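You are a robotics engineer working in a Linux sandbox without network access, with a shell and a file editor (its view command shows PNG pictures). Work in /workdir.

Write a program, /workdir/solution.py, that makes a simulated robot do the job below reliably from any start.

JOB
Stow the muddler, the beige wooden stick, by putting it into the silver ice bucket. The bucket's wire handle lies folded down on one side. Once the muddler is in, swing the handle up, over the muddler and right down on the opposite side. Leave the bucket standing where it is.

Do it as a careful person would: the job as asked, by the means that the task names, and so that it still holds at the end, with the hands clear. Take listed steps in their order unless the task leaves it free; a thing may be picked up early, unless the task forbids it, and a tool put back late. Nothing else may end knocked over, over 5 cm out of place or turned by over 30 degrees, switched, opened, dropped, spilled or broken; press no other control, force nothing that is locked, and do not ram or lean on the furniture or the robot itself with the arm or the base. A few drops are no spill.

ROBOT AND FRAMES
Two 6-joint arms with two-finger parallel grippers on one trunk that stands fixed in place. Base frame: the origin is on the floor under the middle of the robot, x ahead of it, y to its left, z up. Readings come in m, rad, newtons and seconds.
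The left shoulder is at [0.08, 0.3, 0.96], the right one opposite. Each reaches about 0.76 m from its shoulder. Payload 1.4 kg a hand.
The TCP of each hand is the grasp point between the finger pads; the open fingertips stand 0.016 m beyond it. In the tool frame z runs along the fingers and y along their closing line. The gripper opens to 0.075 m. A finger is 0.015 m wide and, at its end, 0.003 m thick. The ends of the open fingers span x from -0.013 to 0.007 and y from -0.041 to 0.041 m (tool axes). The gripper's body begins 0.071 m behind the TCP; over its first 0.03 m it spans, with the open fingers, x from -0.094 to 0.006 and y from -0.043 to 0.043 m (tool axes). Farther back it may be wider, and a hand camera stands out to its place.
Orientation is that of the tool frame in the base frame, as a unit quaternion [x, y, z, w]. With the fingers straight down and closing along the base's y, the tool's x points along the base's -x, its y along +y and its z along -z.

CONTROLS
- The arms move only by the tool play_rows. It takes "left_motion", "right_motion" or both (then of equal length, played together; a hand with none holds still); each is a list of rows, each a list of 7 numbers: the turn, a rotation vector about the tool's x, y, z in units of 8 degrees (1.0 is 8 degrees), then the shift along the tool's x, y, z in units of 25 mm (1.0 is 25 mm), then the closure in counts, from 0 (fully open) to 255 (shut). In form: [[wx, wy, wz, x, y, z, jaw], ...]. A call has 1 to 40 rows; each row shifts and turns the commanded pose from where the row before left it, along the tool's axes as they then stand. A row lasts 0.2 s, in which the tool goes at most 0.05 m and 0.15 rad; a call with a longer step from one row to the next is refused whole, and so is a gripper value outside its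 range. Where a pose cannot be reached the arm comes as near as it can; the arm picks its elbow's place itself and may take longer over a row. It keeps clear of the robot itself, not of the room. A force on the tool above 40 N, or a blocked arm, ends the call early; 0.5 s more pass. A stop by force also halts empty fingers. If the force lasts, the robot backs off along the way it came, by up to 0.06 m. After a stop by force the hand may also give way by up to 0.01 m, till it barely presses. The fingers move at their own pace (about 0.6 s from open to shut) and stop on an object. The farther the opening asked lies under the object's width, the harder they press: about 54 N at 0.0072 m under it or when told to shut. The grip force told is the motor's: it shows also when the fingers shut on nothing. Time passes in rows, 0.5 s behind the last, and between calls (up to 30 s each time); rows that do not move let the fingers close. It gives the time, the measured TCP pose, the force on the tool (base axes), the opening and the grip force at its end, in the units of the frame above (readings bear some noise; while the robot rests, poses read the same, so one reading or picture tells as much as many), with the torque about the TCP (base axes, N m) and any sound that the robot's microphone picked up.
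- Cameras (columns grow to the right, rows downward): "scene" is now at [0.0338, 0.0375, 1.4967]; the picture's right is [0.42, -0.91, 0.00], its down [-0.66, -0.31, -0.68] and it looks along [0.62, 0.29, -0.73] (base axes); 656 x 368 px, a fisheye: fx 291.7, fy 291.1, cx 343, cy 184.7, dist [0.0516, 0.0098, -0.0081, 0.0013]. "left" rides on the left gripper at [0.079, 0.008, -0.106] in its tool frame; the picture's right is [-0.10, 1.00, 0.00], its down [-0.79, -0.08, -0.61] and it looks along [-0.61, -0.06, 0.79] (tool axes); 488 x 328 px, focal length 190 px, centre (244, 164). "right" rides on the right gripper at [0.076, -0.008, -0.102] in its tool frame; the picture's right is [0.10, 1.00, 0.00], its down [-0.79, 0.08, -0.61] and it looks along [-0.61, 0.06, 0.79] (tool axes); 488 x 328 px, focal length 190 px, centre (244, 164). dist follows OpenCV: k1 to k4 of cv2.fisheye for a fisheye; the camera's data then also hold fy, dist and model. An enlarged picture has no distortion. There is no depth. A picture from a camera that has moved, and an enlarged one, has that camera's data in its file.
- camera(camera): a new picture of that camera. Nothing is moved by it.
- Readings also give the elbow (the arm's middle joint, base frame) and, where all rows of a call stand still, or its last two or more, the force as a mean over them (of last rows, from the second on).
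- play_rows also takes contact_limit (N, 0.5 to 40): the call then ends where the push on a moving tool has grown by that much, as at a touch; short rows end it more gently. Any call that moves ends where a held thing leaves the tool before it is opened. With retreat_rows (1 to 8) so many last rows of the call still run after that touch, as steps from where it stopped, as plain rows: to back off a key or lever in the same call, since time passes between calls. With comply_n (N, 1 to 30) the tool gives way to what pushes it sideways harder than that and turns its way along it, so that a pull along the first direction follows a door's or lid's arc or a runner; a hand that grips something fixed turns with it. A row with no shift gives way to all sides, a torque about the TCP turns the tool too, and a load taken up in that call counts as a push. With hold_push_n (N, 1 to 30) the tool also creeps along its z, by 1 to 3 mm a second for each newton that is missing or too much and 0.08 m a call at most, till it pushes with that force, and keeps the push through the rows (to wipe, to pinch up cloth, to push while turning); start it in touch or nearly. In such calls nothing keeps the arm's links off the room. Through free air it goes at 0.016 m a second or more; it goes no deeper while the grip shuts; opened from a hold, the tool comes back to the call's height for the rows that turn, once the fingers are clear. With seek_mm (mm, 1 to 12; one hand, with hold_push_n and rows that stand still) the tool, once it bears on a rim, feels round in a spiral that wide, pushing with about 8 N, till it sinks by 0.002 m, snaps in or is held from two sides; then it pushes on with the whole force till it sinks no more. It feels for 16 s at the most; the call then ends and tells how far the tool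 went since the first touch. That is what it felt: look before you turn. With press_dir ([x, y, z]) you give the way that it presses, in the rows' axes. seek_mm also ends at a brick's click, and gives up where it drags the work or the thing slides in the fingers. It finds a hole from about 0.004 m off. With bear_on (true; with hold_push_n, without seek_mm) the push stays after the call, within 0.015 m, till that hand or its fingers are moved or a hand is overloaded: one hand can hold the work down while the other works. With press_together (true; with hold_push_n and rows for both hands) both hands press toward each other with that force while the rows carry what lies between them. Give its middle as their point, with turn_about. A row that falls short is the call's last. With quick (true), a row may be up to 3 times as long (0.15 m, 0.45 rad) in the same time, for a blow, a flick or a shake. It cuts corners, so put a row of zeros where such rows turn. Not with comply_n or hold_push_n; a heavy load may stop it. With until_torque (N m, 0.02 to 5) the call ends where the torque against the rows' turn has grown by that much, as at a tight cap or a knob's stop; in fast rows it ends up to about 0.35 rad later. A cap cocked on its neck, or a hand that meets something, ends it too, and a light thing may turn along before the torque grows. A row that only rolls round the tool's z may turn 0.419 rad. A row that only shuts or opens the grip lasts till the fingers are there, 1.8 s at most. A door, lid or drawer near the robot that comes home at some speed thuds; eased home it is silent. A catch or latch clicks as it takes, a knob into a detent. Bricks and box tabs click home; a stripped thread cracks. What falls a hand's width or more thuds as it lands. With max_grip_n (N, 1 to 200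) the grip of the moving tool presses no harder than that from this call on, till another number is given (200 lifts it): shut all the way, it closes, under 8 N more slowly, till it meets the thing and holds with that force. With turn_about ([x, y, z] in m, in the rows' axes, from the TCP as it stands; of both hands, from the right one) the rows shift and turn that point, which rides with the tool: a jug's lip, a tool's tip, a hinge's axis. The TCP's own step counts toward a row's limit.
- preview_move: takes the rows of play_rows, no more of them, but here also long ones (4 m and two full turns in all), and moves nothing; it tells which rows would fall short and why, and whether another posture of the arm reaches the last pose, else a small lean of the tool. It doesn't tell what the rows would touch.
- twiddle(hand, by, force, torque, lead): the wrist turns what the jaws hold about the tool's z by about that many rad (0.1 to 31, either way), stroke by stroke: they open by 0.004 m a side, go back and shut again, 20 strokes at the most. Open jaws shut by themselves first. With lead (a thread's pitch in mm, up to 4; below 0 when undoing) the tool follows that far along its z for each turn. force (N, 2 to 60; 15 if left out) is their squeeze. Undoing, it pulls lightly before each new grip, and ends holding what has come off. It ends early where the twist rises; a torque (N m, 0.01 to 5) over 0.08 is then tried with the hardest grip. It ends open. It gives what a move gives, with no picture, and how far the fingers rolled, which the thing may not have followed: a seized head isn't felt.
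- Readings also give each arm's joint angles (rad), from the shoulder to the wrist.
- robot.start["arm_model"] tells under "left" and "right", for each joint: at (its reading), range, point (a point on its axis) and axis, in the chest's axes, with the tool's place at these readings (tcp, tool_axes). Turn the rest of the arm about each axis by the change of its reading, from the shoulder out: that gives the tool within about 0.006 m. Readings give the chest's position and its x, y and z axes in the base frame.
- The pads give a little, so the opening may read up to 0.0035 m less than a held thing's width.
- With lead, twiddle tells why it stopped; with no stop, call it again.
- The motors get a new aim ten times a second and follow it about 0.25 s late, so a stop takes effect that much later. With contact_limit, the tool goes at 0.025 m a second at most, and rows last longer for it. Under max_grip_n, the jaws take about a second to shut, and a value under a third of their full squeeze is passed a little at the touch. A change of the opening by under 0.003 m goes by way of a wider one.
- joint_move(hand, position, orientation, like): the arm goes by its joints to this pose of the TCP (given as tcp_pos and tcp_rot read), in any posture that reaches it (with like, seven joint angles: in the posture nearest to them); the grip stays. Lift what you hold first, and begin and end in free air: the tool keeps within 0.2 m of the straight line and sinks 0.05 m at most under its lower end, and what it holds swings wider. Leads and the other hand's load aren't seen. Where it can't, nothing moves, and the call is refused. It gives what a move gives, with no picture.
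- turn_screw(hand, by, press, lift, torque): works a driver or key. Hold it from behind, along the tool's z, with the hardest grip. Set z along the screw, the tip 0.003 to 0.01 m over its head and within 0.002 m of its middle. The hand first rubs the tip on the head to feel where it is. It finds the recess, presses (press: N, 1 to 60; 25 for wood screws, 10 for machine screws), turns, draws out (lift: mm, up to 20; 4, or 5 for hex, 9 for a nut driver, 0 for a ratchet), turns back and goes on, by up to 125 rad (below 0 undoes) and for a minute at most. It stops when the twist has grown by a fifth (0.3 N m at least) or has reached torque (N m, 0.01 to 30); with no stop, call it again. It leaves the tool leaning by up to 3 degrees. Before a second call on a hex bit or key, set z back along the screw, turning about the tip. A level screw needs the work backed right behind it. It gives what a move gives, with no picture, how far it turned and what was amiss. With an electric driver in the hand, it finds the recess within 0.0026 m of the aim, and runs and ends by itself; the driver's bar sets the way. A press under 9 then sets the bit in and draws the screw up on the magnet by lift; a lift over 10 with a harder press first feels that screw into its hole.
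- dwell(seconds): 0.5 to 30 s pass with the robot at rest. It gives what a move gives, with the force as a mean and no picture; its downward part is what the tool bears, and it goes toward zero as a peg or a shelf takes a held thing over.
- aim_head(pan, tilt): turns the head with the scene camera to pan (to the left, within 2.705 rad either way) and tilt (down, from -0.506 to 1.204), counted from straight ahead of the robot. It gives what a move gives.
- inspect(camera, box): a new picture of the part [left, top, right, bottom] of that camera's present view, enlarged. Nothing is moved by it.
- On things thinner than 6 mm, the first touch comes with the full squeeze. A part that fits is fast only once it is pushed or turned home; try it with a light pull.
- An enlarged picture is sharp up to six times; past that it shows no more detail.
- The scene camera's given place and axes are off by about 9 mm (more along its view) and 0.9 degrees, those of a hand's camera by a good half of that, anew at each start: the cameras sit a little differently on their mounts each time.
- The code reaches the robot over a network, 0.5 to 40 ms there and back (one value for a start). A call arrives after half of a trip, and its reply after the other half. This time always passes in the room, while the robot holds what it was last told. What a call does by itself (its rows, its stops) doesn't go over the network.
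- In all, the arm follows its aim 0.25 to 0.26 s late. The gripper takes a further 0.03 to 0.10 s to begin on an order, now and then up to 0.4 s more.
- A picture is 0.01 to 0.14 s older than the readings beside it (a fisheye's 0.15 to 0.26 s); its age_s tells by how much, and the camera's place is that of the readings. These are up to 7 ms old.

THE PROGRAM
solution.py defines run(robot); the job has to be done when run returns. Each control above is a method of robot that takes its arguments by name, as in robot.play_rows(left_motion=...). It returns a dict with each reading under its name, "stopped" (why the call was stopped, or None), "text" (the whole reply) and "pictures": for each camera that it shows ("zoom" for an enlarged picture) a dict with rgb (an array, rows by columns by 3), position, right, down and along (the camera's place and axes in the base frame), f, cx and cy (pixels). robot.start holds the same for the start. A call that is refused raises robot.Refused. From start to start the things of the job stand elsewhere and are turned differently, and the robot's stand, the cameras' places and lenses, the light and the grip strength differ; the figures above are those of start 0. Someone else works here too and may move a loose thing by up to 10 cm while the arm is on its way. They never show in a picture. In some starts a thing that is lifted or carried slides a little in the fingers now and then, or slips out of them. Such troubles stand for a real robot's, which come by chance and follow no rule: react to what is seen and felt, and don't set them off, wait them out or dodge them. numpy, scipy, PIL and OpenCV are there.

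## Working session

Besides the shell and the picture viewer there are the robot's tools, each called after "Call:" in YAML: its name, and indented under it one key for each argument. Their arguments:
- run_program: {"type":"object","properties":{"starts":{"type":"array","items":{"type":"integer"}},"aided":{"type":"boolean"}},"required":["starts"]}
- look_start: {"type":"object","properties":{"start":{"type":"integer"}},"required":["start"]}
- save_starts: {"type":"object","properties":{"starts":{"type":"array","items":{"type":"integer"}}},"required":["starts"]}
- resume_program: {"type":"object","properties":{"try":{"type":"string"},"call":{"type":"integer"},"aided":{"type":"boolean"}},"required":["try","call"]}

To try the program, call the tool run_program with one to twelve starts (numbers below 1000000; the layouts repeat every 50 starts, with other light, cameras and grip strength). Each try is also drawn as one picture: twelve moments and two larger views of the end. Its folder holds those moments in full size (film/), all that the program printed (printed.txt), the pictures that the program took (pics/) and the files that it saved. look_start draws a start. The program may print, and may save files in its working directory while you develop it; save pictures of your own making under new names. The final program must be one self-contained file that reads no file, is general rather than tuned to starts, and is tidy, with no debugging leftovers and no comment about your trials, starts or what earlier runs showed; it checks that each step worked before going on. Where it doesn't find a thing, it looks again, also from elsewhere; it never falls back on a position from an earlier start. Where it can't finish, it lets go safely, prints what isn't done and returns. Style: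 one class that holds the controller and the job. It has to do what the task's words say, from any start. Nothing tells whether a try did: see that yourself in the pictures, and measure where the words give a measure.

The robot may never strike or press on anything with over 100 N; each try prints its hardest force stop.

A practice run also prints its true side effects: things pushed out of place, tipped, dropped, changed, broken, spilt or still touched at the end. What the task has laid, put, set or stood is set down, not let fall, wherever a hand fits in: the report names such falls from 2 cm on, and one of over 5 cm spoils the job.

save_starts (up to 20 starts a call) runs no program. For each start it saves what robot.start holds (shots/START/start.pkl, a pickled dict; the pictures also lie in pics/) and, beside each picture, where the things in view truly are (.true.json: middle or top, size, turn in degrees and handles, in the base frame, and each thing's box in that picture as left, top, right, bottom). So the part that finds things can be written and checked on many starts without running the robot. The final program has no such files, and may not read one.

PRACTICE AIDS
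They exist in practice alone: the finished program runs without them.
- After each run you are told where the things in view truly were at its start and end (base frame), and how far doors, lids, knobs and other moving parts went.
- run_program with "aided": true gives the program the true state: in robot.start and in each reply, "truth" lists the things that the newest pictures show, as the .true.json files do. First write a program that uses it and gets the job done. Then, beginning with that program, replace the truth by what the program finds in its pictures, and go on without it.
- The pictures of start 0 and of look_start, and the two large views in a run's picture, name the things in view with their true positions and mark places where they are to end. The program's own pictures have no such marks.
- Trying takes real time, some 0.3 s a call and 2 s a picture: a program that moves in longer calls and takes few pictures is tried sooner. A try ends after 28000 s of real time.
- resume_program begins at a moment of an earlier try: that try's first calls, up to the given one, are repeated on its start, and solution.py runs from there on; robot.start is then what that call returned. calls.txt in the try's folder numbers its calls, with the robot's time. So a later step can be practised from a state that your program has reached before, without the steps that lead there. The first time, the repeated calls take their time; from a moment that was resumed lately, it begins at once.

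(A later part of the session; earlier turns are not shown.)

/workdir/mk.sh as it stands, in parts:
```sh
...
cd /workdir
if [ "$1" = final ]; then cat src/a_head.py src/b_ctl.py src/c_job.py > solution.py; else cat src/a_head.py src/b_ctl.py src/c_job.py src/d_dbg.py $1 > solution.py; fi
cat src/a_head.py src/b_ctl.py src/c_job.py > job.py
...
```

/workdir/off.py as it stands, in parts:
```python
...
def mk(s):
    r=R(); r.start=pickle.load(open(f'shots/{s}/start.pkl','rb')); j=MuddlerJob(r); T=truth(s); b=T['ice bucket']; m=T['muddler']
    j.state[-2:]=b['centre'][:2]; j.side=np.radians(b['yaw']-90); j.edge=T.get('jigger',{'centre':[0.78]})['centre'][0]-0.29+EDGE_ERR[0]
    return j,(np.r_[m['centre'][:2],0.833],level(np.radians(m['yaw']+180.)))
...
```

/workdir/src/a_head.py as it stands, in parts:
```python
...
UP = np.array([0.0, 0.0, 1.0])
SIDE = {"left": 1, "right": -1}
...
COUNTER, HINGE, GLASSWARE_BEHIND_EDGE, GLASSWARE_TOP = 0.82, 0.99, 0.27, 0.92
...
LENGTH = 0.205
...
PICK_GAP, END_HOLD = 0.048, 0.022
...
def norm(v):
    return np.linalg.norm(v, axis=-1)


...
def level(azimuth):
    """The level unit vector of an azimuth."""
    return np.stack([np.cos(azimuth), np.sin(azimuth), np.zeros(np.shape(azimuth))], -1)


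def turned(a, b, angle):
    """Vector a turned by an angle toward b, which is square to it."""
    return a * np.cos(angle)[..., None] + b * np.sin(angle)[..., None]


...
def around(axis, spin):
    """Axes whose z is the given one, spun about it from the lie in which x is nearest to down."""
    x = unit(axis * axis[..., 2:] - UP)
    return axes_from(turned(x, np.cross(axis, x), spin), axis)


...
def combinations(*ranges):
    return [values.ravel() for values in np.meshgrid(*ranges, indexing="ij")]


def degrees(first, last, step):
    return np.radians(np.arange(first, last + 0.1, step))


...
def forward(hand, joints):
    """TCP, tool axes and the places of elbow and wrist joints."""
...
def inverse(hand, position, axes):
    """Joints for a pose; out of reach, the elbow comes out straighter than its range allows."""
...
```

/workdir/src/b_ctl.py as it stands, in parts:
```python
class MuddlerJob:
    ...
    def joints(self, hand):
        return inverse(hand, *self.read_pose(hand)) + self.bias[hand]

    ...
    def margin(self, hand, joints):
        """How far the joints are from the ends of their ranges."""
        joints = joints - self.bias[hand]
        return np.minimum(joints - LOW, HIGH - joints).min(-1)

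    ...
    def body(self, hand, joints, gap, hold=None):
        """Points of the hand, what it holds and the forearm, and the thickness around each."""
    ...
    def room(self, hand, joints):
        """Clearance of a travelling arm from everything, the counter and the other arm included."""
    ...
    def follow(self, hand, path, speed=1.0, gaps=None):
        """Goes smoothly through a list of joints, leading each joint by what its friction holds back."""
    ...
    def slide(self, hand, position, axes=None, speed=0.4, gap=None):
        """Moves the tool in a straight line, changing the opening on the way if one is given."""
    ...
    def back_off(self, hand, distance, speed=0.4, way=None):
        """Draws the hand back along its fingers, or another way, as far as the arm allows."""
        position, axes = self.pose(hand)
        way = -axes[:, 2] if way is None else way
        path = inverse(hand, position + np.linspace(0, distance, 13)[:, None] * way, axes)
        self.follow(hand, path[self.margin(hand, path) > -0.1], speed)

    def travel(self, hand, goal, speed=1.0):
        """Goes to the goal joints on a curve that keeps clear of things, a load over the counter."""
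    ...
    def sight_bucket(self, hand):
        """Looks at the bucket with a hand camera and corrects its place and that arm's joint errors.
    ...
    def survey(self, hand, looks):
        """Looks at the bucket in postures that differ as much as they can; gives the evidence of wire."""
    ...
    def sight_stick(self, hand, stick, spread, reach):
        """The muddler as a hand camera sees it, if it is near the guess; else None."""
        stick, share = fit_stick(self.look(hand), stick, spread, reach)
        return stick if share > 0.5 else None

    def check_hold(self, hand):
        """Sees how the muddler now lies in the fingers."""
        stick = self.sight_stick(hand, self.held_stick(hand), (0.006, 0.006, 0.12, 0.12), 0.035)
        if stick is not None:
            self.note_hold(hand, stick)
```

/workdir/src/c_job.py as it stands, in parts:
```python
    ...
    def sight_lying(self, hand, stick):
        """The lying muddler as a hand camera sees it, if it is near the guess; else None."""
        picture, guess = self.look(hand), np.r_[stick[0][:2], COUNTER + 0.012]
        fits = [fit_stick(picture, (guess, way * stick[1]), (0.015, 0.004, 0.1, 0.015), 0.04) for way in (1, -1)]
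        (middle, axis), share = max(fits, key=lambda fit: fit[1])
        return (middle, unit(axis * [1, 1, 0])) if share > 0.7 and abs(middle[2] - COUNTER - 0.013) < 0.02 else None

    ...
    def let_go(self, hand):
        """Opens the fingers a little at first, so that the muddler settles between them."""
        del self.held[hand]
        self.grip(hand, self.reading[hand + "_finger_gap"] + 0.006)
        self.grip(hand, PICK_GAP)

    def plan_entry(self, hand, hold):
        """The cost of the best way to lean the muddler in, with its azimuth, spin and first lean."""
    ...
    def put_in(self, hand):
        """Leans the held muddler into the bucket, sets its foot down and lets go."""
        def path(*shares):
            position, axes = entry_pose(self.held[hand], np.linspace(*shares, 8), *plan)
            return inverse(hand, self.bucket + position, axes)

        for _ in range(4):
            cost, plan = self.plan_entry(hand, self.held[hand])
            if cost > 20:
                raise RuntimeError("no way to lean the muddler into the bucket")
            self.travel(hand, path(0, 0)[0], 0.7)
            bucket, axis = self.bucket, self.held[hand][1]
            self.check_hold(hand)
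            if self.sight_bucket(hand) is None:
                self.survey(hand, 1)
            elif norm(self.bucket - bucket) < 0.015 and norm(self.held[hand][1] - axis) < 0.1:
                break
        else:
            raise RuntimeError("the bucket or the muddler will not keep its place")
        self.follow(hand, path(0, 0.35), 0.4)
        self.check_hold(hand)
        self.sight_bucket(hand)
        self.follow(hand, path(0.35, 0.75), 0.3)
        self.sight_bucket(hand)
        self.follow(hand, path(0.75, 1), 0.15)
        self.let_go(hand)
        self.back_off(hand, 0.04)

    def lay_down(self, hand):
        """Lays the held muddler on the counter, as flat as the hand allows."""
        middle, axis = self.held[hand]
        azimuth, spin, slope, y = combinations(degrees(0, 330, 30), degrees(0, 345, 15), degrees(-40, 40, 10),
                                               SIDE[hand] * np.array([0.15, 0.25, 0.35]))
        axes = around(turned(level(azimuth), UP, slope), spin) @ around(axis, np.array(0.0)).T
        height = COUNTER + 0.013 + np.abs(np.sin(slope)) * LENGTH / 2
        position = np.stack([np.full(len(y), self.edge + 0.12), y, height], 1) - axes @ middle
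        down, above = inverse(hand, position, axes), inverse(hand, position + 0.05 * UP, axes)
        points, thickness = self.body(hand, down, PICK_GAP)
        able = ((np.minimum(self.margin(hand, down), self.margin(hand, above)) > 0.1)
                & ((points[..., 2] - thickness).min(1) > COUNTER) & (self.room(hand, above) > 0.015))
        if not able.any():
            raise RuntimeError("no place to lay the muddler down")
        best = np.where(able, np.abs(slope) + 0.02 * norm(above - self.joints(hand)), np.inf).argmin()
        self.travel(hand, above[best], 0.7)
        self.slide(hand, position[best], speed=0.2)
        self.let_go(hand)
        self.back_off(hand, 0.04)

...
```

```bash
cd /workdir && cat src/d_dbg.py && cat brief.py && cat off.py && ls runs | tail -20 && python3 -W ignore brief.py 032 1 | grep -n "start26" -A60 | head -90
```

```text
# ---- debugging wrapper
import time, traceback, pickle, functools
np.set_printoptions(precision=4, suppress=True, linewidth=220)
_log = open("log.txt", "w")
_depth = [0]
def L(*a):
    print("  " * _depth[0], *a, file=_log, flush=True)
def fmt(v):
    if isinstance(v, (tuple, list)): return "(" + ", ".join(fmt(x) for x in v) + ")"
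    if isinstance(v, dict): return "{..}"
    if isinstance(v, (float, np.floating)): return "%.4f" % v
    if isinstance(v, np.ndarray) and v.size > 20: return "arr%s" % (v.shape,)
    return str(v)
class Spy:
    def __init__(s, robot):
        s.r, s.start, s.Refused, s.n, s.truth, s.pics = robot, robot.start, robot.Refused, 0, {}, 0
        s.note(robot.start)
    def note(s, r):
        for t in r.get("truth", []) or []: s.truth[t["name"]] = t
    def __getattr__(s, name):
        def call(**k):
            r = getattr(s.r, name)(**k); s.n += 1; s.note(r)
            if r.get("stopped") or "out of reach" in r["text"] or "sound" in r["text"].lower(): L("!!", s.n, name, r.get("stopped"), [l for l in r["text"].split("\n") if "reach" in l or "sound" in l.lower()])
            return r
        return call
def true_stick(job):
    t = job.robot.truth.get("muddler")
    return t and (t["centre"], t["yaw"], t["tilt"])
def wrap(name, extra=None, head=False):
    f = getattr(MuddlerJob, name)
    def g(self, *a, **k):
        if head: L(">", name, fmt(a), "call", self.robot.n, "t", self.reading["t"]); _depth[0] += 1
        t0 = time.process_time()
        try: r = f(self, *a, **k)
        except Exception as e:
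            if name in ("stow", "fold_over", "prepare", "draw_back"): L("EXC", name, repr(e), traceback.extract_tb(e.__traceback__)[-1].lineno)
            raise
        finally:
            if head: _depth[0] -= 1
        L("<" if head else "-", name, "#%d" % self.robot.n, fmt(r) if r is not None or not head else "", extra(self, *a, **k) if extra else "", "%.1fs" % (time.process_time() - t0))
        return r
    setattr(MuddlerJob, name, g)
def binfo(s, *a):
    t, h = s.robot.truth.get("ice bucket"), s.robot.truth.get("ice bucket handle")
    return "B %s true %s side %s bias %s" % (s.bucket[:2], t and (t["centre"], (t["yaw"] + 90) % 360 - 180, t["tilt"], h and h["now"]), s.side is not None and round(np.degrees(s.side)), (np.degrees(s.bias[a[0]]).round(1), round(1000 * s.state[FIRST_STATE[a[0]] + 6], 1)) if a else "")
_fs, _fb = fit_stick, fit_bucket
shares = []
records, JOB = [], []
def rec(kind, a, r):
    p = dict(a[0]); rgb = p.pop("rgb")
    if not (records and records[-1]["n"] == JOB[0].robot.n): png = cv2.imencode(".png", np.ascontiguousarray(rgb))[1]
    else: png = records[-1]["png"]
    if "gripper" in p: p["gripper"] = np.packbits(p["gripper"])
    j = JOB[0]
    records.append(dict(kind=kind, n=j.robot.n, pic=p, png=png, args=a[1:], out=r, truth=dict(j.robot.truth), state=j.state.copy(), lens=dict(j.lens_shift), reading={k: v for k, v in j.reading.items() if k not in ("pictures", "truth", "arm_model")}))
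def fit_stick(*a):
    r = _fs(*a); shares.append(round(r[1], 2)); rec("stick", a, r); return r
def fit_bucket(*a):
    r = _fb(*a); shares.append(round(float(r[2]), 2)); rec("bucket", a, r); return r
def sh():
    r = list(shares); shares.clear(); return r
for n in ("pick", "hand_over", "put_in", "swing", "stow", "fold_over", "prepare", "get_bearings", "draw_back", "survey", "look_inside"): wrap(n, head=True)
wrap("handle_at"); wrap("let_go", lambda s, h: (s.reading["stopped"], s.pose(h)[0]))
wrap("calibrate_lens", lambda s, h: s.lens_shift[h])
wrap("find_bucket", lambda s, *a: (binfo(s), sh())); wrap("sight_bucket", lambda s, h: (binfo(s, h), sh()))
for n in ("find_muddler", "sight_lying", "sight_stick"): wrap(n, lambda s, *a: ("true", true_stick(s), sh()))
wrap("check_hold", lambda s, h: fmt(s.held.get(h)))
for n in ("plan_pick", "plan_handover", "plan_entry", "best_slant"): wrap(n)
wrap("grip", lambda s, h, *a: (h, a, s.reading[h + "_finger_gap"], s.reading[h + "_gripper_force"], "F", s.reading[h + "_force"]))
_sc = MuddlerJob.swing_course
def sc(s, *a):
    r = _sc(s, *a)
    if r[1] is not None and r[0] < sc.best: sc.best = r[0]; L("course %.1f" % r[0], r[1][0], np.degrees(r[1][1]).round(), r[1][2], np.degrees(r[1][3][-1]).round(), np.degrees(r[1][4]).round().astype(int), np.degrees(r[1][5]).round().astype(int))
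    return r
sc.best = np.inf
MuddlerJob.swing_course = sc
_follow = MuddlerJob.follow
def follow(s, hand, path, *a, **k):
    before = inverse(hand, *s.read_pose(hand))
    trim = s.trim[hand].copy()
    _follow(s, hand, path, *a, **k)
    MOVES.append(dict(hand=hand, speed=a[0] if a else 1, before=before, aim=s.aim[hand].copy(), lead=s.lead[hand].copy(), trim=trim, read=inverse(hand, *s.read_pose(hand)), n=s.robot.n))
    want = forward(hand, s.aim[hand] + s.bias[hand])[0]
    if IN and s.robot.start.get("truth"):
        s.robot.camera(camera=hand); t, h = s.robot.truth["ice bucket"], s.robot.truth["ice bucket handle"]; L("  TRUE", t["centre"], t["yaw"], t["tilt"], h["now"])
    L(". follow", hand, "#%d" % s.robot.n, want.round(3), "err", ((s.pose(hand)[0] - want) * 1000).round(1), "F", s.reading[hand + "_force"], "gap", s.reading[hand + "_finger_gap"])
MuddlerJob.follow = follow
IN, MOVES = [], []
_swing = MuddlerJob.swing
def swing(s, *a):
    IN.append(1); sc.best = np.inf
    try: return _swing(s, *a)
    finally: IN.clear()
MuddlerJob.swing = swing
def run(robot):
    job = MuddlerJob(Spy(robot))
    JOB.append(job)
    try: job.run()
    except Exception: L(traceback.format_exc()); print(traceback.format_exc().split(chr(10))[-2])
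    pickle.dump(MOVES, open("moves.pkl", "wb"))
    pickle.dump(records, open("rec.pkl", "wb"))
    L("END t", job.reading["t"], "calls", job.robot.n)
import sys,glob,re
for d in sorted(glob.glob('runs/%s_start*'%sys.argv[1]),key=lambda x:int(x.split('start')[1])):
    T=open(d+'/log.txt').read().split('\n'); print('==',d[5:],[l for l in T if 'END' in l])
    for l in T:
        if re.search('EXC|!!|Error|sight_\w+ #\d+ None',l): print('  ',l.strip()[:170])
    c=[l for l in T if 'course' in l]
    if c and len(sys.argv)>2:
        print('  ',c[-1].strip()[:40],re.findall(r'side (-?\d+)',[l for l in T if 'side' in l][-1]))
        tr=[re.sub(r', 0.91\d\]','',l.split('TRUE')[1]).replace('[','').replace('0.','').replace('.0','').replace(',','') for l in T if 'TRUE' in l]; print('  ','|'.join(t for i,t in enumerate(tr) if i==0 or i>2))
from job import *
import pickle,json,time,sys
np.set_printoptions(precision=3,suppress=True,linewidth=200)
def truth(s):
    T={}
    for c in ['left','right','scene']:
        for t in json.load(open(f'shots/{s}/pics/000_{c}.true.json'))['things']: T[t['name']]=t
    return T
class R: Refused=KeyError
EDGE_ERR=[0]
def mk(s):
    r=R(); r.start=pickle.load(open(f'shots/{s}/start.pkl','rb')); j=MuddlerJob(r); T=truth(s); b=T['ice bucket']; m=T['muddler']
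    j.state[-2:]=b['centre'][:2]; j.side=np.radians(b['yaw']-90); j.edge=T.get('jigger',{'centre':[0.78]})['centre'][0]-0.29+EDGE_ERR[0]
    return j,(np.r_[m['centre'][:2],0.833],level(np.radians(m['yaw']+180.)))
if __name__=='__main__':
  for s in map(int,sys.argv[1:]):
    j,stick=mk(s); t=time.time()
    c,p=j.plan_pick('right',stick); pos,ax,_=pick_pose(stick,*p); j.held['right']=((stick[0]-pos)@ax*[1,0,1],stick[1]@ax)
    t1=time.time(); sl=j.best_slant('left'); a=np.array([np.sin(sl),0,np.cos(sl)]); ce,pe=j.plan_entry('left',(a*0.08,a)); t2=time.time()
    try: g,e,sp=j.plan_handover('right',sl); h=(forward('right',g)[0],e==p[0])
    except RuntimeError as x: h=x
    t3=time.time()
    plans=[j.swing_course(hand,al,fl) for hand in SIDE for al in degrees(-45,45,15) for fl in (1,-1)]; c2,pl=min(plans,key=lambda e:e[0])
    print(s,j.bucket[:2],'pick %.1f'%c,p[0],'%.2f'%p[1],np.degrees(p[2:]),'slant %.0f %.1f'%(np.degrees(sl),ce),np.degrees(pe)%360,h,'swing %.1f'%c2,pl and (pl[0],round(np.degrees(pl[1])),pl[2],round(np.degrees(pl[3][-1]))),np.diff([t,t1,t2,t3,time.time()]).round(1))
030_start21
030_start25
030_start29
030_start31
031_start13
031_start15
031_start16
031_start17
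031_start18
031_start19
031_start29
031_start31
032_start13
032_start20
032_start22
032_start23
032_start24
032_start26
032_start29
032_start31
44:== 032_start26 [' END t 1209.8 calls 327']
45-   - sight_lying #31 None ('true', ([0.739, -0.227, 0.834], -177.0, 0), [0.33, 0.41]) 0.3s
46-   EXC stow RuntimeError('the muddler could not be picked up') 948
47-   - sight_bucket #67 None ('B [0.6531 0.0255] true ([0.635, 0.019, 0.915], 123.0, 0, 93.0) side 122 bias (array([ 0.4, -0.4, -0.1, -2.8,  1.2,  1.1]), np.float64(1.4))', [0
48-   - sight_bucket #74 None ('B [0.6536 0.0249] true ([0.635, 0.019, 0.915], 123.0, 0, 93.0) side 122 bias (array([ 0.3, -0.1, -0.1, -2.9,  0.9,  1.2]), np.float64(2.8))', [0
49-   - sight_bucket #81 None ('B [0.6539 0.0249] true ([0.635, 0.019, 0.915], 123.0, 0, 93.0) side 122 bias (array([ 0.3, -0.1, -0.1, -3. ,  1. ,  1.2]), np.float64(2.9))', [0
50-   - sight_bucket #88 None ('B [0.6541 0.0248] true ([0.635, 0.019, 0.915], 123.0, 0, 93.0) side 122 bias (array([ 0.2, -0.1, -0.1, -3. ,  1. ,  1.2]), np.float64(3.0))', [0
51-   EXC stow RuntimeError('the bucket or the muddler will not keep its place') 1055
52-   - sight_bucket #96 None ('B [0.6542 0.0248] true ([0.635, 0.019, 0.915], 123.0, 0, 93.0) side 122 bias (array([ 0.2, -0.1, -0.1, -3.1,  1.1,  1.2]), np.float64(3.1))', [0
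53-   - sight_bucket #103 None ('B [0.6536 0.0251] true ([0.635, 0.019, 0.915], 123.0, 0, 93.0) side 122 bias (array([ 0.2, -0.1, -0. , -3.1,  1.1,  1.2]), np.float64(3.1))', [
54-   - sight_bucket #110 None ('B [0.6539 0.025 ] true ([0.635, 0.019, 0.915], 123.0, 0, 93.0) side 122 bias (array([ 0.2, -0.1,  0. , -3.1,  1.2,  1.2]), np.float64(3.2))', [
55-   - sight_bucket #117 None ('B [0.6539 0.0248] true ([0.635, 0.019, 0.915], 123.0, 0, 93.0) side 122 bias (array([ 0.2, -0.1,  0. , -3.2,  1.2,  1.2]), np.float64(3.2))', [
56-   EXC stow RuntimeError('the bucket or the muddler will not keep its place') 1055
57-   - sight_bucket #125 None ('B [0.654  0.0248] true ([0.635, 0.019, 0.915], 123.0, 0, 93.0) side 122 bias (array([ 0.2, -0. ,  0. , -3.2,  1.2,  1.2]), np.float64(3.3))', [
58-   - sight_bucket #132 None ('B [0.6542 0.0248] true ([0.635, 0.019, 0.915], 123.0, 0, 93.0) side 122 bias (array([ 0.2, -0. ,  0. , -3.2,  1.3,  1.1]), np.float64(3.3))', [
59-   - sight_bucket #139 None ('B [0.6541 0.0248] true ([0.635, 0.019, 0.915], 123.0, 0, 93.0) side 122 bias (array([ 0.2, -0. ,  0. , -3.2,  1.3,  1.1]), np.float64(3.3))', [
60-   - sight_bucket #145 None ('B [0.6542 0.0248] true ([0.635, 0.019, 0.915], 123.0, 0, 93.0) side 122 bias (array([ 0.1, -0. ,  0. , -3.3,  1.3,  1.1]), np.float64(3.3))', [
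61-   EXC stow RuntimeError('the bucket or the muddler will not keep its place') 1055
62-   - sight_bucket #153 None ('B [0.6541 0.0248] true ([0.635, 0.019, 0.915], 123.0, 0, 93.0) side 122 bias (array([ 0.2, -0. ,  0. , -3.3,  1.3,  1.1]), np.float64(3.4))', [
63-   - sight_bucket #160 None ('B [0.6541 0.0247] true ([0.635, 0.019, 0.915], 123.0, 0, 93.0) side 122 bias (array([ 0.2, -0. ,  0. , -3.3,  1.3,  1.1]), np.float64(3.4))', [
64-   - sight_bucket #167 None ('B [0.6541 0.0247] true ([0.635, 0.019, 0.915], 123.0, 0, 93.0) side 122 bias (array([ 0.1,  0. ,  0. , -3.3,  1.4,  1.1]), np.float64(3.4))', [
65-   - sight_bucket #174 None ('B [0.6541 0.0247] true ([0.635, 0.019, 0.915], 123.0, 0, 93.0) side 122 bias (array([ 0.1,  0. ,  0. , -3.3,  1.4,  1. ]), np.float64(3.4))', [
66-   EXC stow RuntimeError('the bucket or the muddler will not keep its place') 1055
67-   - sight_bucket #182 None ('B [0.6542 0.0247] true ([0.635, 0.019, 0.915], 123.0, 0, 93.0) side 122 bias (array([ 0.1,  0. ,  0. , -3.4,  1.4,  1.1]), np.float64(3.4))', [
68-   - sight_bucket #189 None ('B [0.6543 0.0247] true ([0.635, 0.019, 0.915], 123.0, 0, 93.0) side 122 bias (array([ 0.1,  0. ,  0.1, -3.4,  1.4,  1. ]), np.float64(3.4))', [
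69-   - sight_bucket #196 None ('B [0.6543 0.0246] true ([0.635, 0.019, 0.915], 123.0, 0, 93.0) side 122 bias (array([ 0.1,  0. ,  0. , -3.4,  1.4,  1. ]), np.float64(3.4))', [
70-   - sight_bucket #203 None ('B [0.6544 0.0246] true ([0.635, 0.019, 0.915], 123.0, 0, 93.0) side 122 bias (array([ 0.1,  0. ,  0.1, -3.4,  1.4,  1.1]), np.float64(3.4))', [
71-   EXC stow RuntimeError('the bucket or the muddler will not keep its place') 1055
72-   - sight_bucket #211 None ('B [0.6542 0.0246] true ([0.635, 0.019, 0.915], 123.0, 0, 93.0) side 122 bias (array([ 0.1,  0. ,  0.1, -3.4,  1.4,  1.1]), np.float64(3.4))', [
73-   - sight_bucket #218 None ('B [0.6544 0.0246] true ([0.635, 0.019, 0.915], 123.0, 0, 93.0) side 122 bias (array([ 0.1,  0. ,  0.1, -3.4,  1.5,  1. ]), np.float64(3.5))', [
74-   - sight_bucket #224 None ('B [0.6544 0.0247] true ([0.635, 0.019, 0.915], 123.0, 0, 93.0) side 122 bias (array([ 0.1,  0.1,  0.1, -3.4,  1.5,  1.1]), np.float64(3.5))', [
75-   - sight_bucket #231 None ('B [0.6544 0.0247] true ([0.635, 0.019, 0.915], 123.0, 0, 93.0) side 122 bias (array([ 0.1,  0.1,  0.1, -3.4,  1.5,  1.1]), np.float64(3.5))', [
76-   EXC stow RuntimeError('the bucket or the muddler will not keep its place') 1055
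77-   - sight_bucket #239 None ('B [0.6545 0.0246] true ([0.635, 0.019, 0.915], 123.0, 0, 93.0) side 122 bias (array([ 0.1,  0. ,  0.1, -3.4,  1.5,  1.1]), np.float64(3.5))', [
78-   - sight_bucket #246 None ('B [0.6544 0.0246] true ([0.635, 0.019, 0.915], 123.0, 0, 93.0) side 122 bias (array([ 0.1,  0.1,  0.1, -3.4,  1.5,  1.1]), np.float64(3.5))', [
79-   - sight_bucket #253 None ('B [0.6545 0.0247] true ([0.635, 0.019, 0.915], 123.0, 0, 93.0) side 122 bias (array([ 0.1,  0.1,  0.1, -3.4,  1.5,  1.1]), np.float64(3.5))', [
80-   - sight_bucket #260 None ('B [0.6544 0.0246] true ([0.635, 0.019, 0.915], 123.0, 0, 93.0) side 122 bias (array([ 0.1,  0.1,  0.1, -3.4,  1.5,  1.1]), np.float64(3.5))', [
81-   EXC stow RuntimeError('the bucket or the muddler will not keep its place') 1055
82-   - sight_bucket #268 None ('B [0.6545 0.0247] true ([0.635, 0.019, 0.915], 123.0, 0, 93.0) side 122 bias (array([ 0.1,  0.1,  0.1, -3.4,  1.5,  1.1]), np.float64(3.5))', [
83-   - sight_bucket #275 None ('B [0.6544 0.0247] true ([0.635, 0.019, 0.915], 123.0, 0, 93.0) side 122 bias (array([ 0.1,  0.1,  0.1, -3.4,  1.5,  1.1]), np.float64(3.5))', [
84-   - sight_bucket #282 None ('B [0.6544 0.0247] true ([0.635, 0.019, 0.915], 123.0, 0, 93.0) side 122 bias (array([ 0.1,  0.1,  0.1, -3.5,  1.5,  1.1]), np.float64(3.5))', [
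85-   - sight_bucket #289 None ('B [0.6544 0.0247] true ([0.635, 0.019, 0.915], 123.0, 0, 93.0) side 122 bias (array([ 0.1,  0.1,  0.1, -3.5,  1.5,  1.1]), np.float64(3.5))', [
86-   EXC stow RuntimeError('the bucket or the muddler will not keep its place') 1055
87-   - sight_bucket #297 None ('B [0.6541 0.0244] true ([0.635, 0.019, 0.915], 123.0, 0, 93.0) side 122 bias (array([ 0.1,  0.1,  0.1, -3.5,  1.4,  1.2]), np.float64(3.6))', [
88-   - sight_bucket #304 None ('B [0.6544 0.0242] true ([0.635, 0.019, 0.915], 123.0, 0, 93.0) side 122 bias (array([ 0.1,  0.1,  0.1, -3.5,  1.4,  1.2]), np.float64(3.6))', [
89-   - sight_bucket #311 None ('B [0.6547 0.0242] true ([0.635, 0.019, 0.915], 123.0, 0, 93.0) side 122 bias (array([ 0.1,  0.1,  0.1, -3.5,  1.4,  1.2]), np.float64(3.6))', [
90-   - sight_bucket #317 None ('B [0.6548 0.0241] true ([0.635, 0.019, 0.915], 123.0, 0, 93.0) side 122 bias (array([ 0.1,  0.1,  0.1, -3.5,  1.4,  1.2]), np.float64(3.6))', [
91-   EXC stow RuntimeError('the bucket or the muddler will not keep its place') 1055
92-== 032_start29 [' END t 255.8 calls 105']
93-   course 3.9 right -30.0 1 -68.0 [ 40  40  ['-81']
94-    593 101 11 0 93| 593 101 11 0 93| 593 101 11 0 93| 593 105 10 0 53.8| 593 105 10 0 -69.3| 593 105 10 0 -93
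95-== 032_start31 [' END t 279.2 calls 111']
96-   - sight_bucket #88 None ('B [0.6542 0.0999] true ([0.652, 0.087, 0.915], -28.0, 0, 93.0) side -26 bias (array([ 0.8, -0.5,  0.5, -2.6,  1.3, -1.5]), np.float64(-2.8))', [
97-   course 13.9 right -60.0 1 -68.0 [ 20  20 ['-26']
98-    652 087 62 0 93| 652 087 62 0 93| 652 087 62 0 93| 65 088 60 0 58.8| 649 087 62 0 -67.1| 649 087 63 0 -93
```

```bash
cd /workdir && grep -v "^ *\. follow" runs/032_start26/log.txt | sed -n 1,75p | cut -c1-230; echo; tail -30 runs/032_start26/log.txt | cut -c1-220
```

```text
 > prepare () call 0 t 0.0
   - calibrate_lens #3 None [ 0.003   0.0049 -0.0013] 0.1s
   - calibrate_lens #6 None [ 0.0013  0.0027 -0.004 ] 0.1s
   > get_bearings () call 6 t 6.1
     - find_bucket #9 arr(180,) ('B [0.639  0.0245] true ([0.635, 0.019, 0.915], 123.0, 0, 93.0) side False bias ', [0.85]) 0.5s
     > survey (left, 3) call 9 t 7.5
       - sight_bucket #11 arr(180,) ('B [0.6441 0.0197] true ([0.635, 0.019, 0.915], 123.0, 0, 93.0) side 124 bias (array([ 0.1, -0.5, -0.4, -2. ,  0.2,  1.1]), np.float64(-0.8))', [1.0]) 0.1s
       - sight_bucket #14 arr(180,) ('B [0.6457 0.0169] true ([0.635, 0.019, 0.915], 123.0, 0, 93.0) side 124 bias (array([ 0.2, -0.5, -0.1, -2.1, -0.1,  1.7]), np.float64(1.6))', [0.93]) 0.1s
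       - sight_bucket #16 arr(180,) ('B [0.6486 0.0205] true ([0.635, 0.019, 0.915], 123.0, 0, 93.0) side 124 bias (array([ 0. , -0.5,  0. , -2.6,  1. ,  1.2]), np.float64(0.9))', [0.93]) 0.1s
     < survey #16 arr(180,)  3.0s
     > survey (right, 3) call 17 t 40.5
       - sight_bucket #19 arr(180,) ('B [0.6493 0.0213] true ([0.635, 0.019, 0.915], 123.0, 0, 93.0) side 124 bias (array([ 0. , -0.3, -0.3, -2.5,  1. ,  1.2]), np.float64(-0.2))', [0.99]) 0.1s
       - sight_bucket #22 arr(180,) ('B [0.6519 0.0256] true ([0.635, 0.019, 0.915], 123.0, 0, 93.0) side 124 bias (array([-0.1, -0.2, -0.3, -2.8,  1.1,  0.9]), np.float64(3.6))', [0.92]) 0.1s
       - sight_bucket #24 arr(180,) ('B [0.6531 0.0255] true ([0.635, 0.019, 0.915], 123.0, 0, 93.0) side 124 bias (array([ 0.4, -0.2, -0.3, -3.1,  0.2,  1.2]), np.float64(2.7))', [0.93]) 0.1s
     < survey #24 arr(180,)  0.8s
   < get_bearings #25   4.4s
 < prepare #25   4.6s
 > stow () call 25 t 69.5
   - find_muddler #28 ([ 0.6874 -0.2354  0.833 ], [ 0.9974  0.0717 -0.    ]) ('true', ([0.679, -0.241, 0.834], -176.0, 0), [0.49, 1.0]) 0.3s
   - plan_pick #28 (inf, None)  0.0s
   - plan_pick #28 (0.5251, (1, -0.0200, -0.8727, 0.0000))  0.0s
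   > pick (right, ([ 0.6874 -0.2354  0.833 ], [ 0.9974  0.0717 -0.    ])) call 28 t 70.6
     - plan_pick #28 (0.5251, (1, -0.0200, -0.8727, 0.0000))  0.0s
     - grip #29 None ('right', (0.048,), 0.0482, 0.2, 'F', [0.0, 0.2, -0.7]) 0.0s
     - sight_lying #31 None ('true', ([0.739, -0.227, 0.834], -177.0, 0), [0.33, 0.41]) 0.3s
   EXC stow RuntimeError('the muddler could not be picked up') 948
 > draw_back () call 31 t 76.4
 < draw_back #33   0.0s
 > stow () call 33 t 82.2
   - find_muddler #36 ([ 0.7465 -0.2204  0.833 ], [ 0.9979  0.0643 -0.    ]) ('true', ([0.739, -0.227, 0.834], -177.0, 0), [0.45, 1.0]) 0.3s
   - plan_pick #36 (inf, None)  0.0s
   - plan_pick #36 (2.2153, (1, -0.0600, -0.7854, 0.0873))  0.0s
   > pick (right, ([ 0.7465 -0.2204  0.833 ], [ 0.9979  0.0643 -0.    ])) call 36 t 83.2
     - plan_pick #36 (1.9275, (1, -0.0600, -0.7854, 0.0873))  0.0s
     - grip #37 None ('right', (0.048,), 0.0482, 0.1, 'F', [2.7, -0.5, 0.3]) 0.0s
     - sight_lying #39 ([ 0.7622 -0.2196  0.8324], [ 0.9986  0.0533 -0.    ]) ('true', ([0.739, -0.227, 0.834], -177.0, 0), [0.93, 0.29]) 0.3s
     - sight_lying #41 ([ 0.7622 -0.2193  0.8332], [ 0.9984  0.0566 -0.    ]) ('true', ([0.739, -0.227, 0.834], -177.0, 0), [0.93, 0.6]) 0.2s
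     - sight_lying #43 ([ 0.7612 -0.2194  0.8339], [ 0.9986  0.0525 -0.    ]) ('true', ([0.739, -0.227, 0.834], -177.0, 0), [0.92, 0.82]) 0.2s
     - grip #45 None ('right', (0, 5), 0.019, 7.3, 'F', [-5.1, -0.6, 3.6]) 0.0s
     - grip #46 None ('right', (0,), 0.0186, 60.2, 'F', [-0.8, -0.3, 3.3]) 0.0s
     - sight_stick #48 ([ 0.7573 -0.2242  0.8725], [ 0.997   0.0643 -0.044 ]) ('true', ([0.735, -0.228, 0.871], -176.0, 2), [0.97]) 0.1s
     - check_hold #48 None ([-0.0332  0.0006  0.0448], [-0.6791  0.01    0.734 ]) 0.1s
   < pick #48   0.9s
   - plan_entry #48 (50.4701, (7.3653, 1.6581, 0.7854, 0.5585))  0.1s
   - plan_entry #48 (inf, None)  0.1s
   - plan_entry #48 (25.8276, (6.3181, 0.2618, 0.9599, 0.6283))  0.1s
   - plan_entry #48 (22.3764, (6.3181, 1.0472, 0.7854, 0.6283))  0.1s
   - plan_entry #48 (22.7918, (6.3181, 1.0472, 0.7854, 0.6283))  0.1s
   - plan_entry #48 (14.0041, (6.3181, 0.0000, 0.7854, 0.4538))  0.1s
   - plan_entry #48 (5.4513, (6.3181, 0.1745, 0.7854, 0.3840))  0.2s
   - plan_entry #48 (6.1939, (6.3181, 0.0000, 0.6109, 0.3840))  0.2s
   - best_slant #48 0.6109  0.9s
   > hand_over (right, 0.6109) call 48 t 105.1
     - plan_handover #48 ([ 0.1102  0.5772  1.1628  0.201   0.8652 -1.5072], 1, -1.3803)  3.3s
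     - sight_stick #51 ([ 0.6592 -0.0799  1.113 ], [-0.1349  0.9893  0.0557]) ('true', ([0.64, -0.087, 1.109], -81.0, 70), [1.0]) 0.1s
     - check_hold #51 None ([-0.032  -0.0015  0.0437], [-0.6853  0.0049  0.7283]) 0.1s
     - grip #52 None ('left', (0.048,), 0.0479, 0.1, 'F', [-0.7, -0.4, -2.3]) 0.0s
     - sight_stick #54 ([ 0.6561 -0.0817  1.1103], [-0.147  0.988  0.047]) ('true', ([0.64, -0.088, 1.109], -81.0, 70), [0.93]) 0.2s
     - sight_stick #56 ([ 0.6577 -0.0823  1.1109], [-0.1302  0.9903  0.0486]) ('true', ([0.64, -0.088, 1.109], -81.0, 70), [0.93]) 0.1s
     - sight_stick #58 ([ 0.6578 -0.0837  1.1112], [-0.1105  0.9922  0.0583]) ('true', ([0.64, -0.088, 1.11], -81.0, 70), [0.87]) 0.1s
     - grip #59 None ('left', (0,), 0.0203, 59.3, 'F', [-6.0, 2.0, 0.1]) 0.0s
     - grip #60 None ('right', (0.048,), 0.0478, 0.1, 'F', [1.1, 0.4, -0.4]) 0.0s
     - sight_stick #63 ([ 0.6586 -0.0848  1.1071], [-0.1489  0.9876  0.0494]) ('true', ([0.64, -0.089, 1.105], -82.0, 69), [0.95]) 0.2s
     - check_hold #63 None ([0.0456 0.0012 0.0683], [-0.5546 -0.0004 -0.8321]) 0.2s
   < hand_over #63   6.3s
   - plan_entry #63 (7.4857, (6.3181, 0.0000, 0.7854, 0.4189))  0.2s
   > put_in (left) call 63 t 152.4
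     - plan_entry #63 (7.4857, (6.3181, 0.0000, 0.7854, 0.4189))  0.1s
     - sight_stick #66 ([0.5535 0.021  1.1075], [-0.6536 -0.0394  0.7558]) ('true', ([0.53, 0.013, 1.109], 3.0, 127), [0.86]) 0.1s
     - check_hold #66 None ([ 0.0462 -0.0004  0.0732], [-0.6004 -0.0101 -0.7996]) 0.1s
     - sight_bucket #67 None ('B [0.6531 0.0255] true ([0.635, 0.019, 0.915], 123.0, 0, 93.0) side 122 bias (array([ 0.4, -0.4, -0.1, -2.8,  1.2,  1.1]), np.float64(1.4))', [0.06, 0.04, 0.25]) 0.7s
     > survey (left, 1) call 67 t 164.2
       - sight_bucket #70 arr(180,) ('B [0.6536 0.0249] true ([0.635, 0.019, 0.915], 123.0, 0, 93.0) side 122 bias (array([ 0.3, -0.1, -0.1, -2.9,  0.9,  1.2]), np.float64(2.8))', [0.73, 0.77]) 0.2s
     < survey #70 arr(180,)  1.4s
     - plan_entry #70 (6.2730, (6.3181, 0.0873, 0.6109, 0.3840))  0.1s

     - plan_entry #307 (11.6870, (6.3181, 0.0873, 0.6109, 0.3840))  0.4s
     . follow left #309 [0.511 0.021 1.191] err [-1.4  2.9 -1.8] F [-0.7, 0.4, -2.4] gap 0.0204
     - sight_stick #310 ([0.5738 0.0245 1.1197], [-0.6101 -0.0218  0.792 ]) ('true', ([0.541, 0.02, 1.127], 2.0, 123), [0.92]) 0.1s
     - check_hold #310 None ([ 0.0462 -0.0011  0.0823], [-0.5624  0.0006 -0.8269]) 0.1s
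     - sight_bucket #311 None ('B [0.6547 0.0242] true ([0.635, 0.019, 0.915], 123.0, 0, 93.0) side 122 bias (array([ 0.1,  0.1,  0.1, -3.5,  1.4,  1.2]), np.float64(3.6))', [0.3, 0.3, 0.3]) 1.3s
     > survey (left, 1) call 311 t 1138.5
       . follow left #312 [ 0.497 -0.004  1.082] err [ 1.4 -0.5  0.5] F [-0.8, 2.0, -0.7] gap 0.0204
       - sight_bucket #313 arr(180,) ('B [0.6548 0.0241] true ([0.635, 0.019, 0.915], 123.0, 0, 93.0) side 122 bias (array([ 0.1,  0.1,  0.1, -3.5,  1.4,  1.2]), np.float64(3.6))', [0.85]) 0.1s
     < survey #313 arr(180,)  1.4s
     - plan_entry #313 (3.8650, (6.3181, 0.1745, 0.7854, 0.3840))  0.2s
     . follow left #315 [0.48  0.02  1.178] err [1.8 1.  3.4] F [3.1, -3.4, 2.6] gap 0.0204
     - sight_stick #316 ([0.5515 0.0222 1.1229], [-0.6948 -0.034   0.7184]) ('true', ([0.521, 0.019, 1.126], 3.0, 131), [0.86]) 0.1s
     - check_hold #316 None ([ 0.0448 -0.001   0.0792], [-0.5763 -0.0011 -0.8172]) 0.1s
     - sight_bucket #317 None ('B [0.6548 0.0241] true ([0.635, 0.019, 0.915], 123.0, 0, 93.0) side 122 bias (array([ 0.1,  0.1,  0.1, -3.5,  1.4,  1.2]), np.float64(3.6))', [0.0, 0.0, 0.0]) 1.2s
     > survey (left, 1) call 317 t 1165.3
       . follow left #319 [ 0.497 -0.005  1.082] err [-0.3 -2.2 -0.4] F [-2.5, 6.7, -2.9] gap 0.0204
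       - sight_bucket #320 arr(180,) ('B [0.6548 0.0241] true ([0.635, 0.019, 0.915], 123.0, 0, 93.0) side 122 bias (array([ 0.1,  0.1,  0.1, -3.5,  1.4,  1.2]), np.float64(3.6))', [0.84, 0.84]) 0.2s
     < survey #320 arr(180,)  1.2s
   EXC stow RuntimeError('the bucket or the muddler will not keep its place') 1055
 . follow left #321 [0.6   0.275 0.925] err [1.3 0.7 2.6] F [0.1, -0.7, 0.3] gap 0.0204
 . follow left #322 [0.6   0.275 0.875] err [ 5.8 -0.3  8.9] F [-0.6, 0.3, 2.7] gap 0.0204
 - grip #323 None ('left', (0.0264,), 0.0264, 0.2, 'F', [-4.1, 1.6, 2.0]) 0.0s
 - grip #324 None ('left', (0.048,), 0.0483, 0.1, 'F', [-3.9, 1.9, 2.0]) 0.0s
 - let_go #324 None (None, array([0.6061, 0.2745, 0.8847])) 0.0s
 . follow left #325 [0.586 0.253 0.912] err [-1.5  0.4 -2.7] F [9.5, -4.7, -1.9] gap 0.0483
 > draw_back () call 325 t 1200.5
   . follow left #326 [0.44 0.43 1.  ] err [3.4 4.7 1.1] F [0.9, -0.8, -1.3] gap 0.0483
   . follow right #327 [ 0.44 -0.43  1.  ] err [-1.1  0.8  7.9] F [0.0, -0.1, -0.1] gap 0.0478
 < draw_back #327   0.0s
 END t 1209.8 calls 327
```

```bash
cd /workdir && cp -r src src_v4 && python3 - <<'E'
import re
p='src/c_job.py'; s=open(p).read()
old=s[s.index("        for _ in range(4):\n            cost, plan = self.plan_entry"):s.index("        self.follow(hand, path(0, 0.35), 0.4)")]
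new='''        surveyed = False
        for _ in range(4):
            cost, plan = self.plan_entry(hand, self.held[hand])
            if cost > 20:
                raise RuntimeError("no way to lean the muddler into the bucket")
            self.travel(hand, path(0, 0)[0], 0.7)
            bucket, axis = self.bucket, self.held[hand][1]
            self.check_hold(hand)
            if self.sight_bucket(hand) is None and not surveyed:
                self.survey(hand, 1)
                surveyed = True
            elif norm(self.bucket - bucket) < 0.015 and norm(self.held[hand][1] - axis) < 0.1:
                break
        else:
            raise RuntimeError("the bucket or the muddler will not keep its place")
'''
s=s.replace(old,new)
s=s.replace("(0.015, 0.004, 0.1, 0.015), 0.04)","(0.025, 0.004, 0.1, 0.015), 0.04)")
old=s[s.index("        azimuth, spin, slope, y = combinations("):s.index("        down, above = inverse(")]
new='''        azimuth, spin, slope, x, y = combinations(degrees(0, 345, 15), degrees(0, 345, 15), degrees(-30, 30, 5),
                                                  [0.11, 0.15], SIDE[hand] * np.array([0.1, 0.2, 0.3, 0.4]))
        axes = around(turned(level(azimuth), UP, slope), spin) @ around(axis, np.array(0.0)).T
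        height = COUNTER + 0.013 + np.abs(np.sin(slope)) * LENGTH / 2
        position = np.stack([self.edge + x, y, height], 1) - axes @ middle
'''
s=s.replace(old,new)
old=s[s.index("        down, above = inverse("):s.index("        self.let_go(hand)\n        self.back_off(hand, 0.04)\n\n    def look_inside")]
new='''        joints = np.stack([inverse(hand, position + height * UP, axes) for height in (0, 0.05)], 1)
        able = np.flatnonzero(self.margin(hand, joints).min(1) > 0.06)
        points, thickness = self.body(hand, joints[able, 0], PICK_GAP)
        able = able[((points[..., 2] - thickness).min(1) > COUNTER) & (self.room(hand, joints[able, 1]) > 0.015)]
        if len(able) == 0:
            raise RuntimeError("no place to lay the muddler down")
        best = able[np.argmin(np.abs(slope[able]) + 0.02 * norm(joints[able, 1] - self.joints(hand)))]
        self.travel(hand, joints[best, 1], 0.7)
        self.slide(hand, position[best] - 0.012 * UP, speed=0.2)
'''
s=s.replace(old,new)
open(p,'w').write(s)
p='src/b_ctl.py'; s=open(p).read()
s=s.replace("return stick if share > 0.5 else None","return stick if share > 0.6 else None")
open(p,'w').write(s)
E
./mk.sh && cat > t.py <<'E'
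from off import *
import glob
for s in [0,5,13,26,31]:
    try: j,stick=mk(s)
    except Exception as e: print(s,e); continue
    for sl in (15,25,35):
        a=np.array([np.sin(np.radians(sl)),0,np.cos(np.radians(sl))]); j.held={'left':(a*0.08,a)}
        out=[]
        j.travel=lambda h,g,sp=1: out.append((forward(h,g)[0], np.degrees(np.arcsin((forward(h,g)[1]@a)[2])).round()))
        j.slide=j.let_go=j.back_off=lambda *a,**k: None
        t=time.time()
        try: j.lay_down('left')
        except RuntimeError as e: out=e
        print(s,sl,out,round(time.time()-t,1))
E
python3 -W ignore t.py; ls shots
```

```text
0 15 [(array([0.561, 0.467, 0.93 ]), np.float64(-15.0))] 5.6
0 25 [(array([0.561, 0.467, 0.93 ]), np.float64(-15.0))] 0.7
0 35 [(array([0.561, 0.468, 0.915]), np.float64(-10.0))] 0.7
5 15 [(array([0.58 , 0.325, 0.93 ]), np.float64(-15.0))] 1.7
5 25 [(array([0.58 , 0.375, 0.93 ]), np.float64(-15.0))] 0.7
5 35 [(array([0.58 , 0.324, 0.915]), np.float64(-10.0))] 0.6
13 15 [(array([0.611, 0.367, 0.93 ]), np.float64(-15.0))] 0.9
13 25 [(array([0.63 , 0.375, 0.93 ]), np.float64(-15.0))] 0.7
13 35 [(array([0.611, 0.368, 0.915]), np.float64(-10.0))] 0.6
26 15 [(array([0.611, 0.367, 0.93 ]), np.float64(-15.0))] 1.3
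26 25 [(array([0.63 , 0.325, 0.93 ]), np.float64(-15.0))] 0.7
26 35 [(array([0.611, 0.368, 0.915]), np.float64(-10.0))] 0.6
31 15 [(array([0.611, 0.367, 0.93 ]), np.float64(-15.0))] 1.4
31 25 [(array([0.63 , 0.375, 0.93 ]), np.float64(-15.0))] 0.7
31 35 [(array([0.611, 0.368, 0.915]), np.float64(-10.0))] 0.6
0
1
10
11
12
13
14
15
16
17
18
19
2
20
21
22
23
24
25
26
27
28
29
3
30
31
32
33
34
35
36
37
38
39
4
5
6
7
8
9
```

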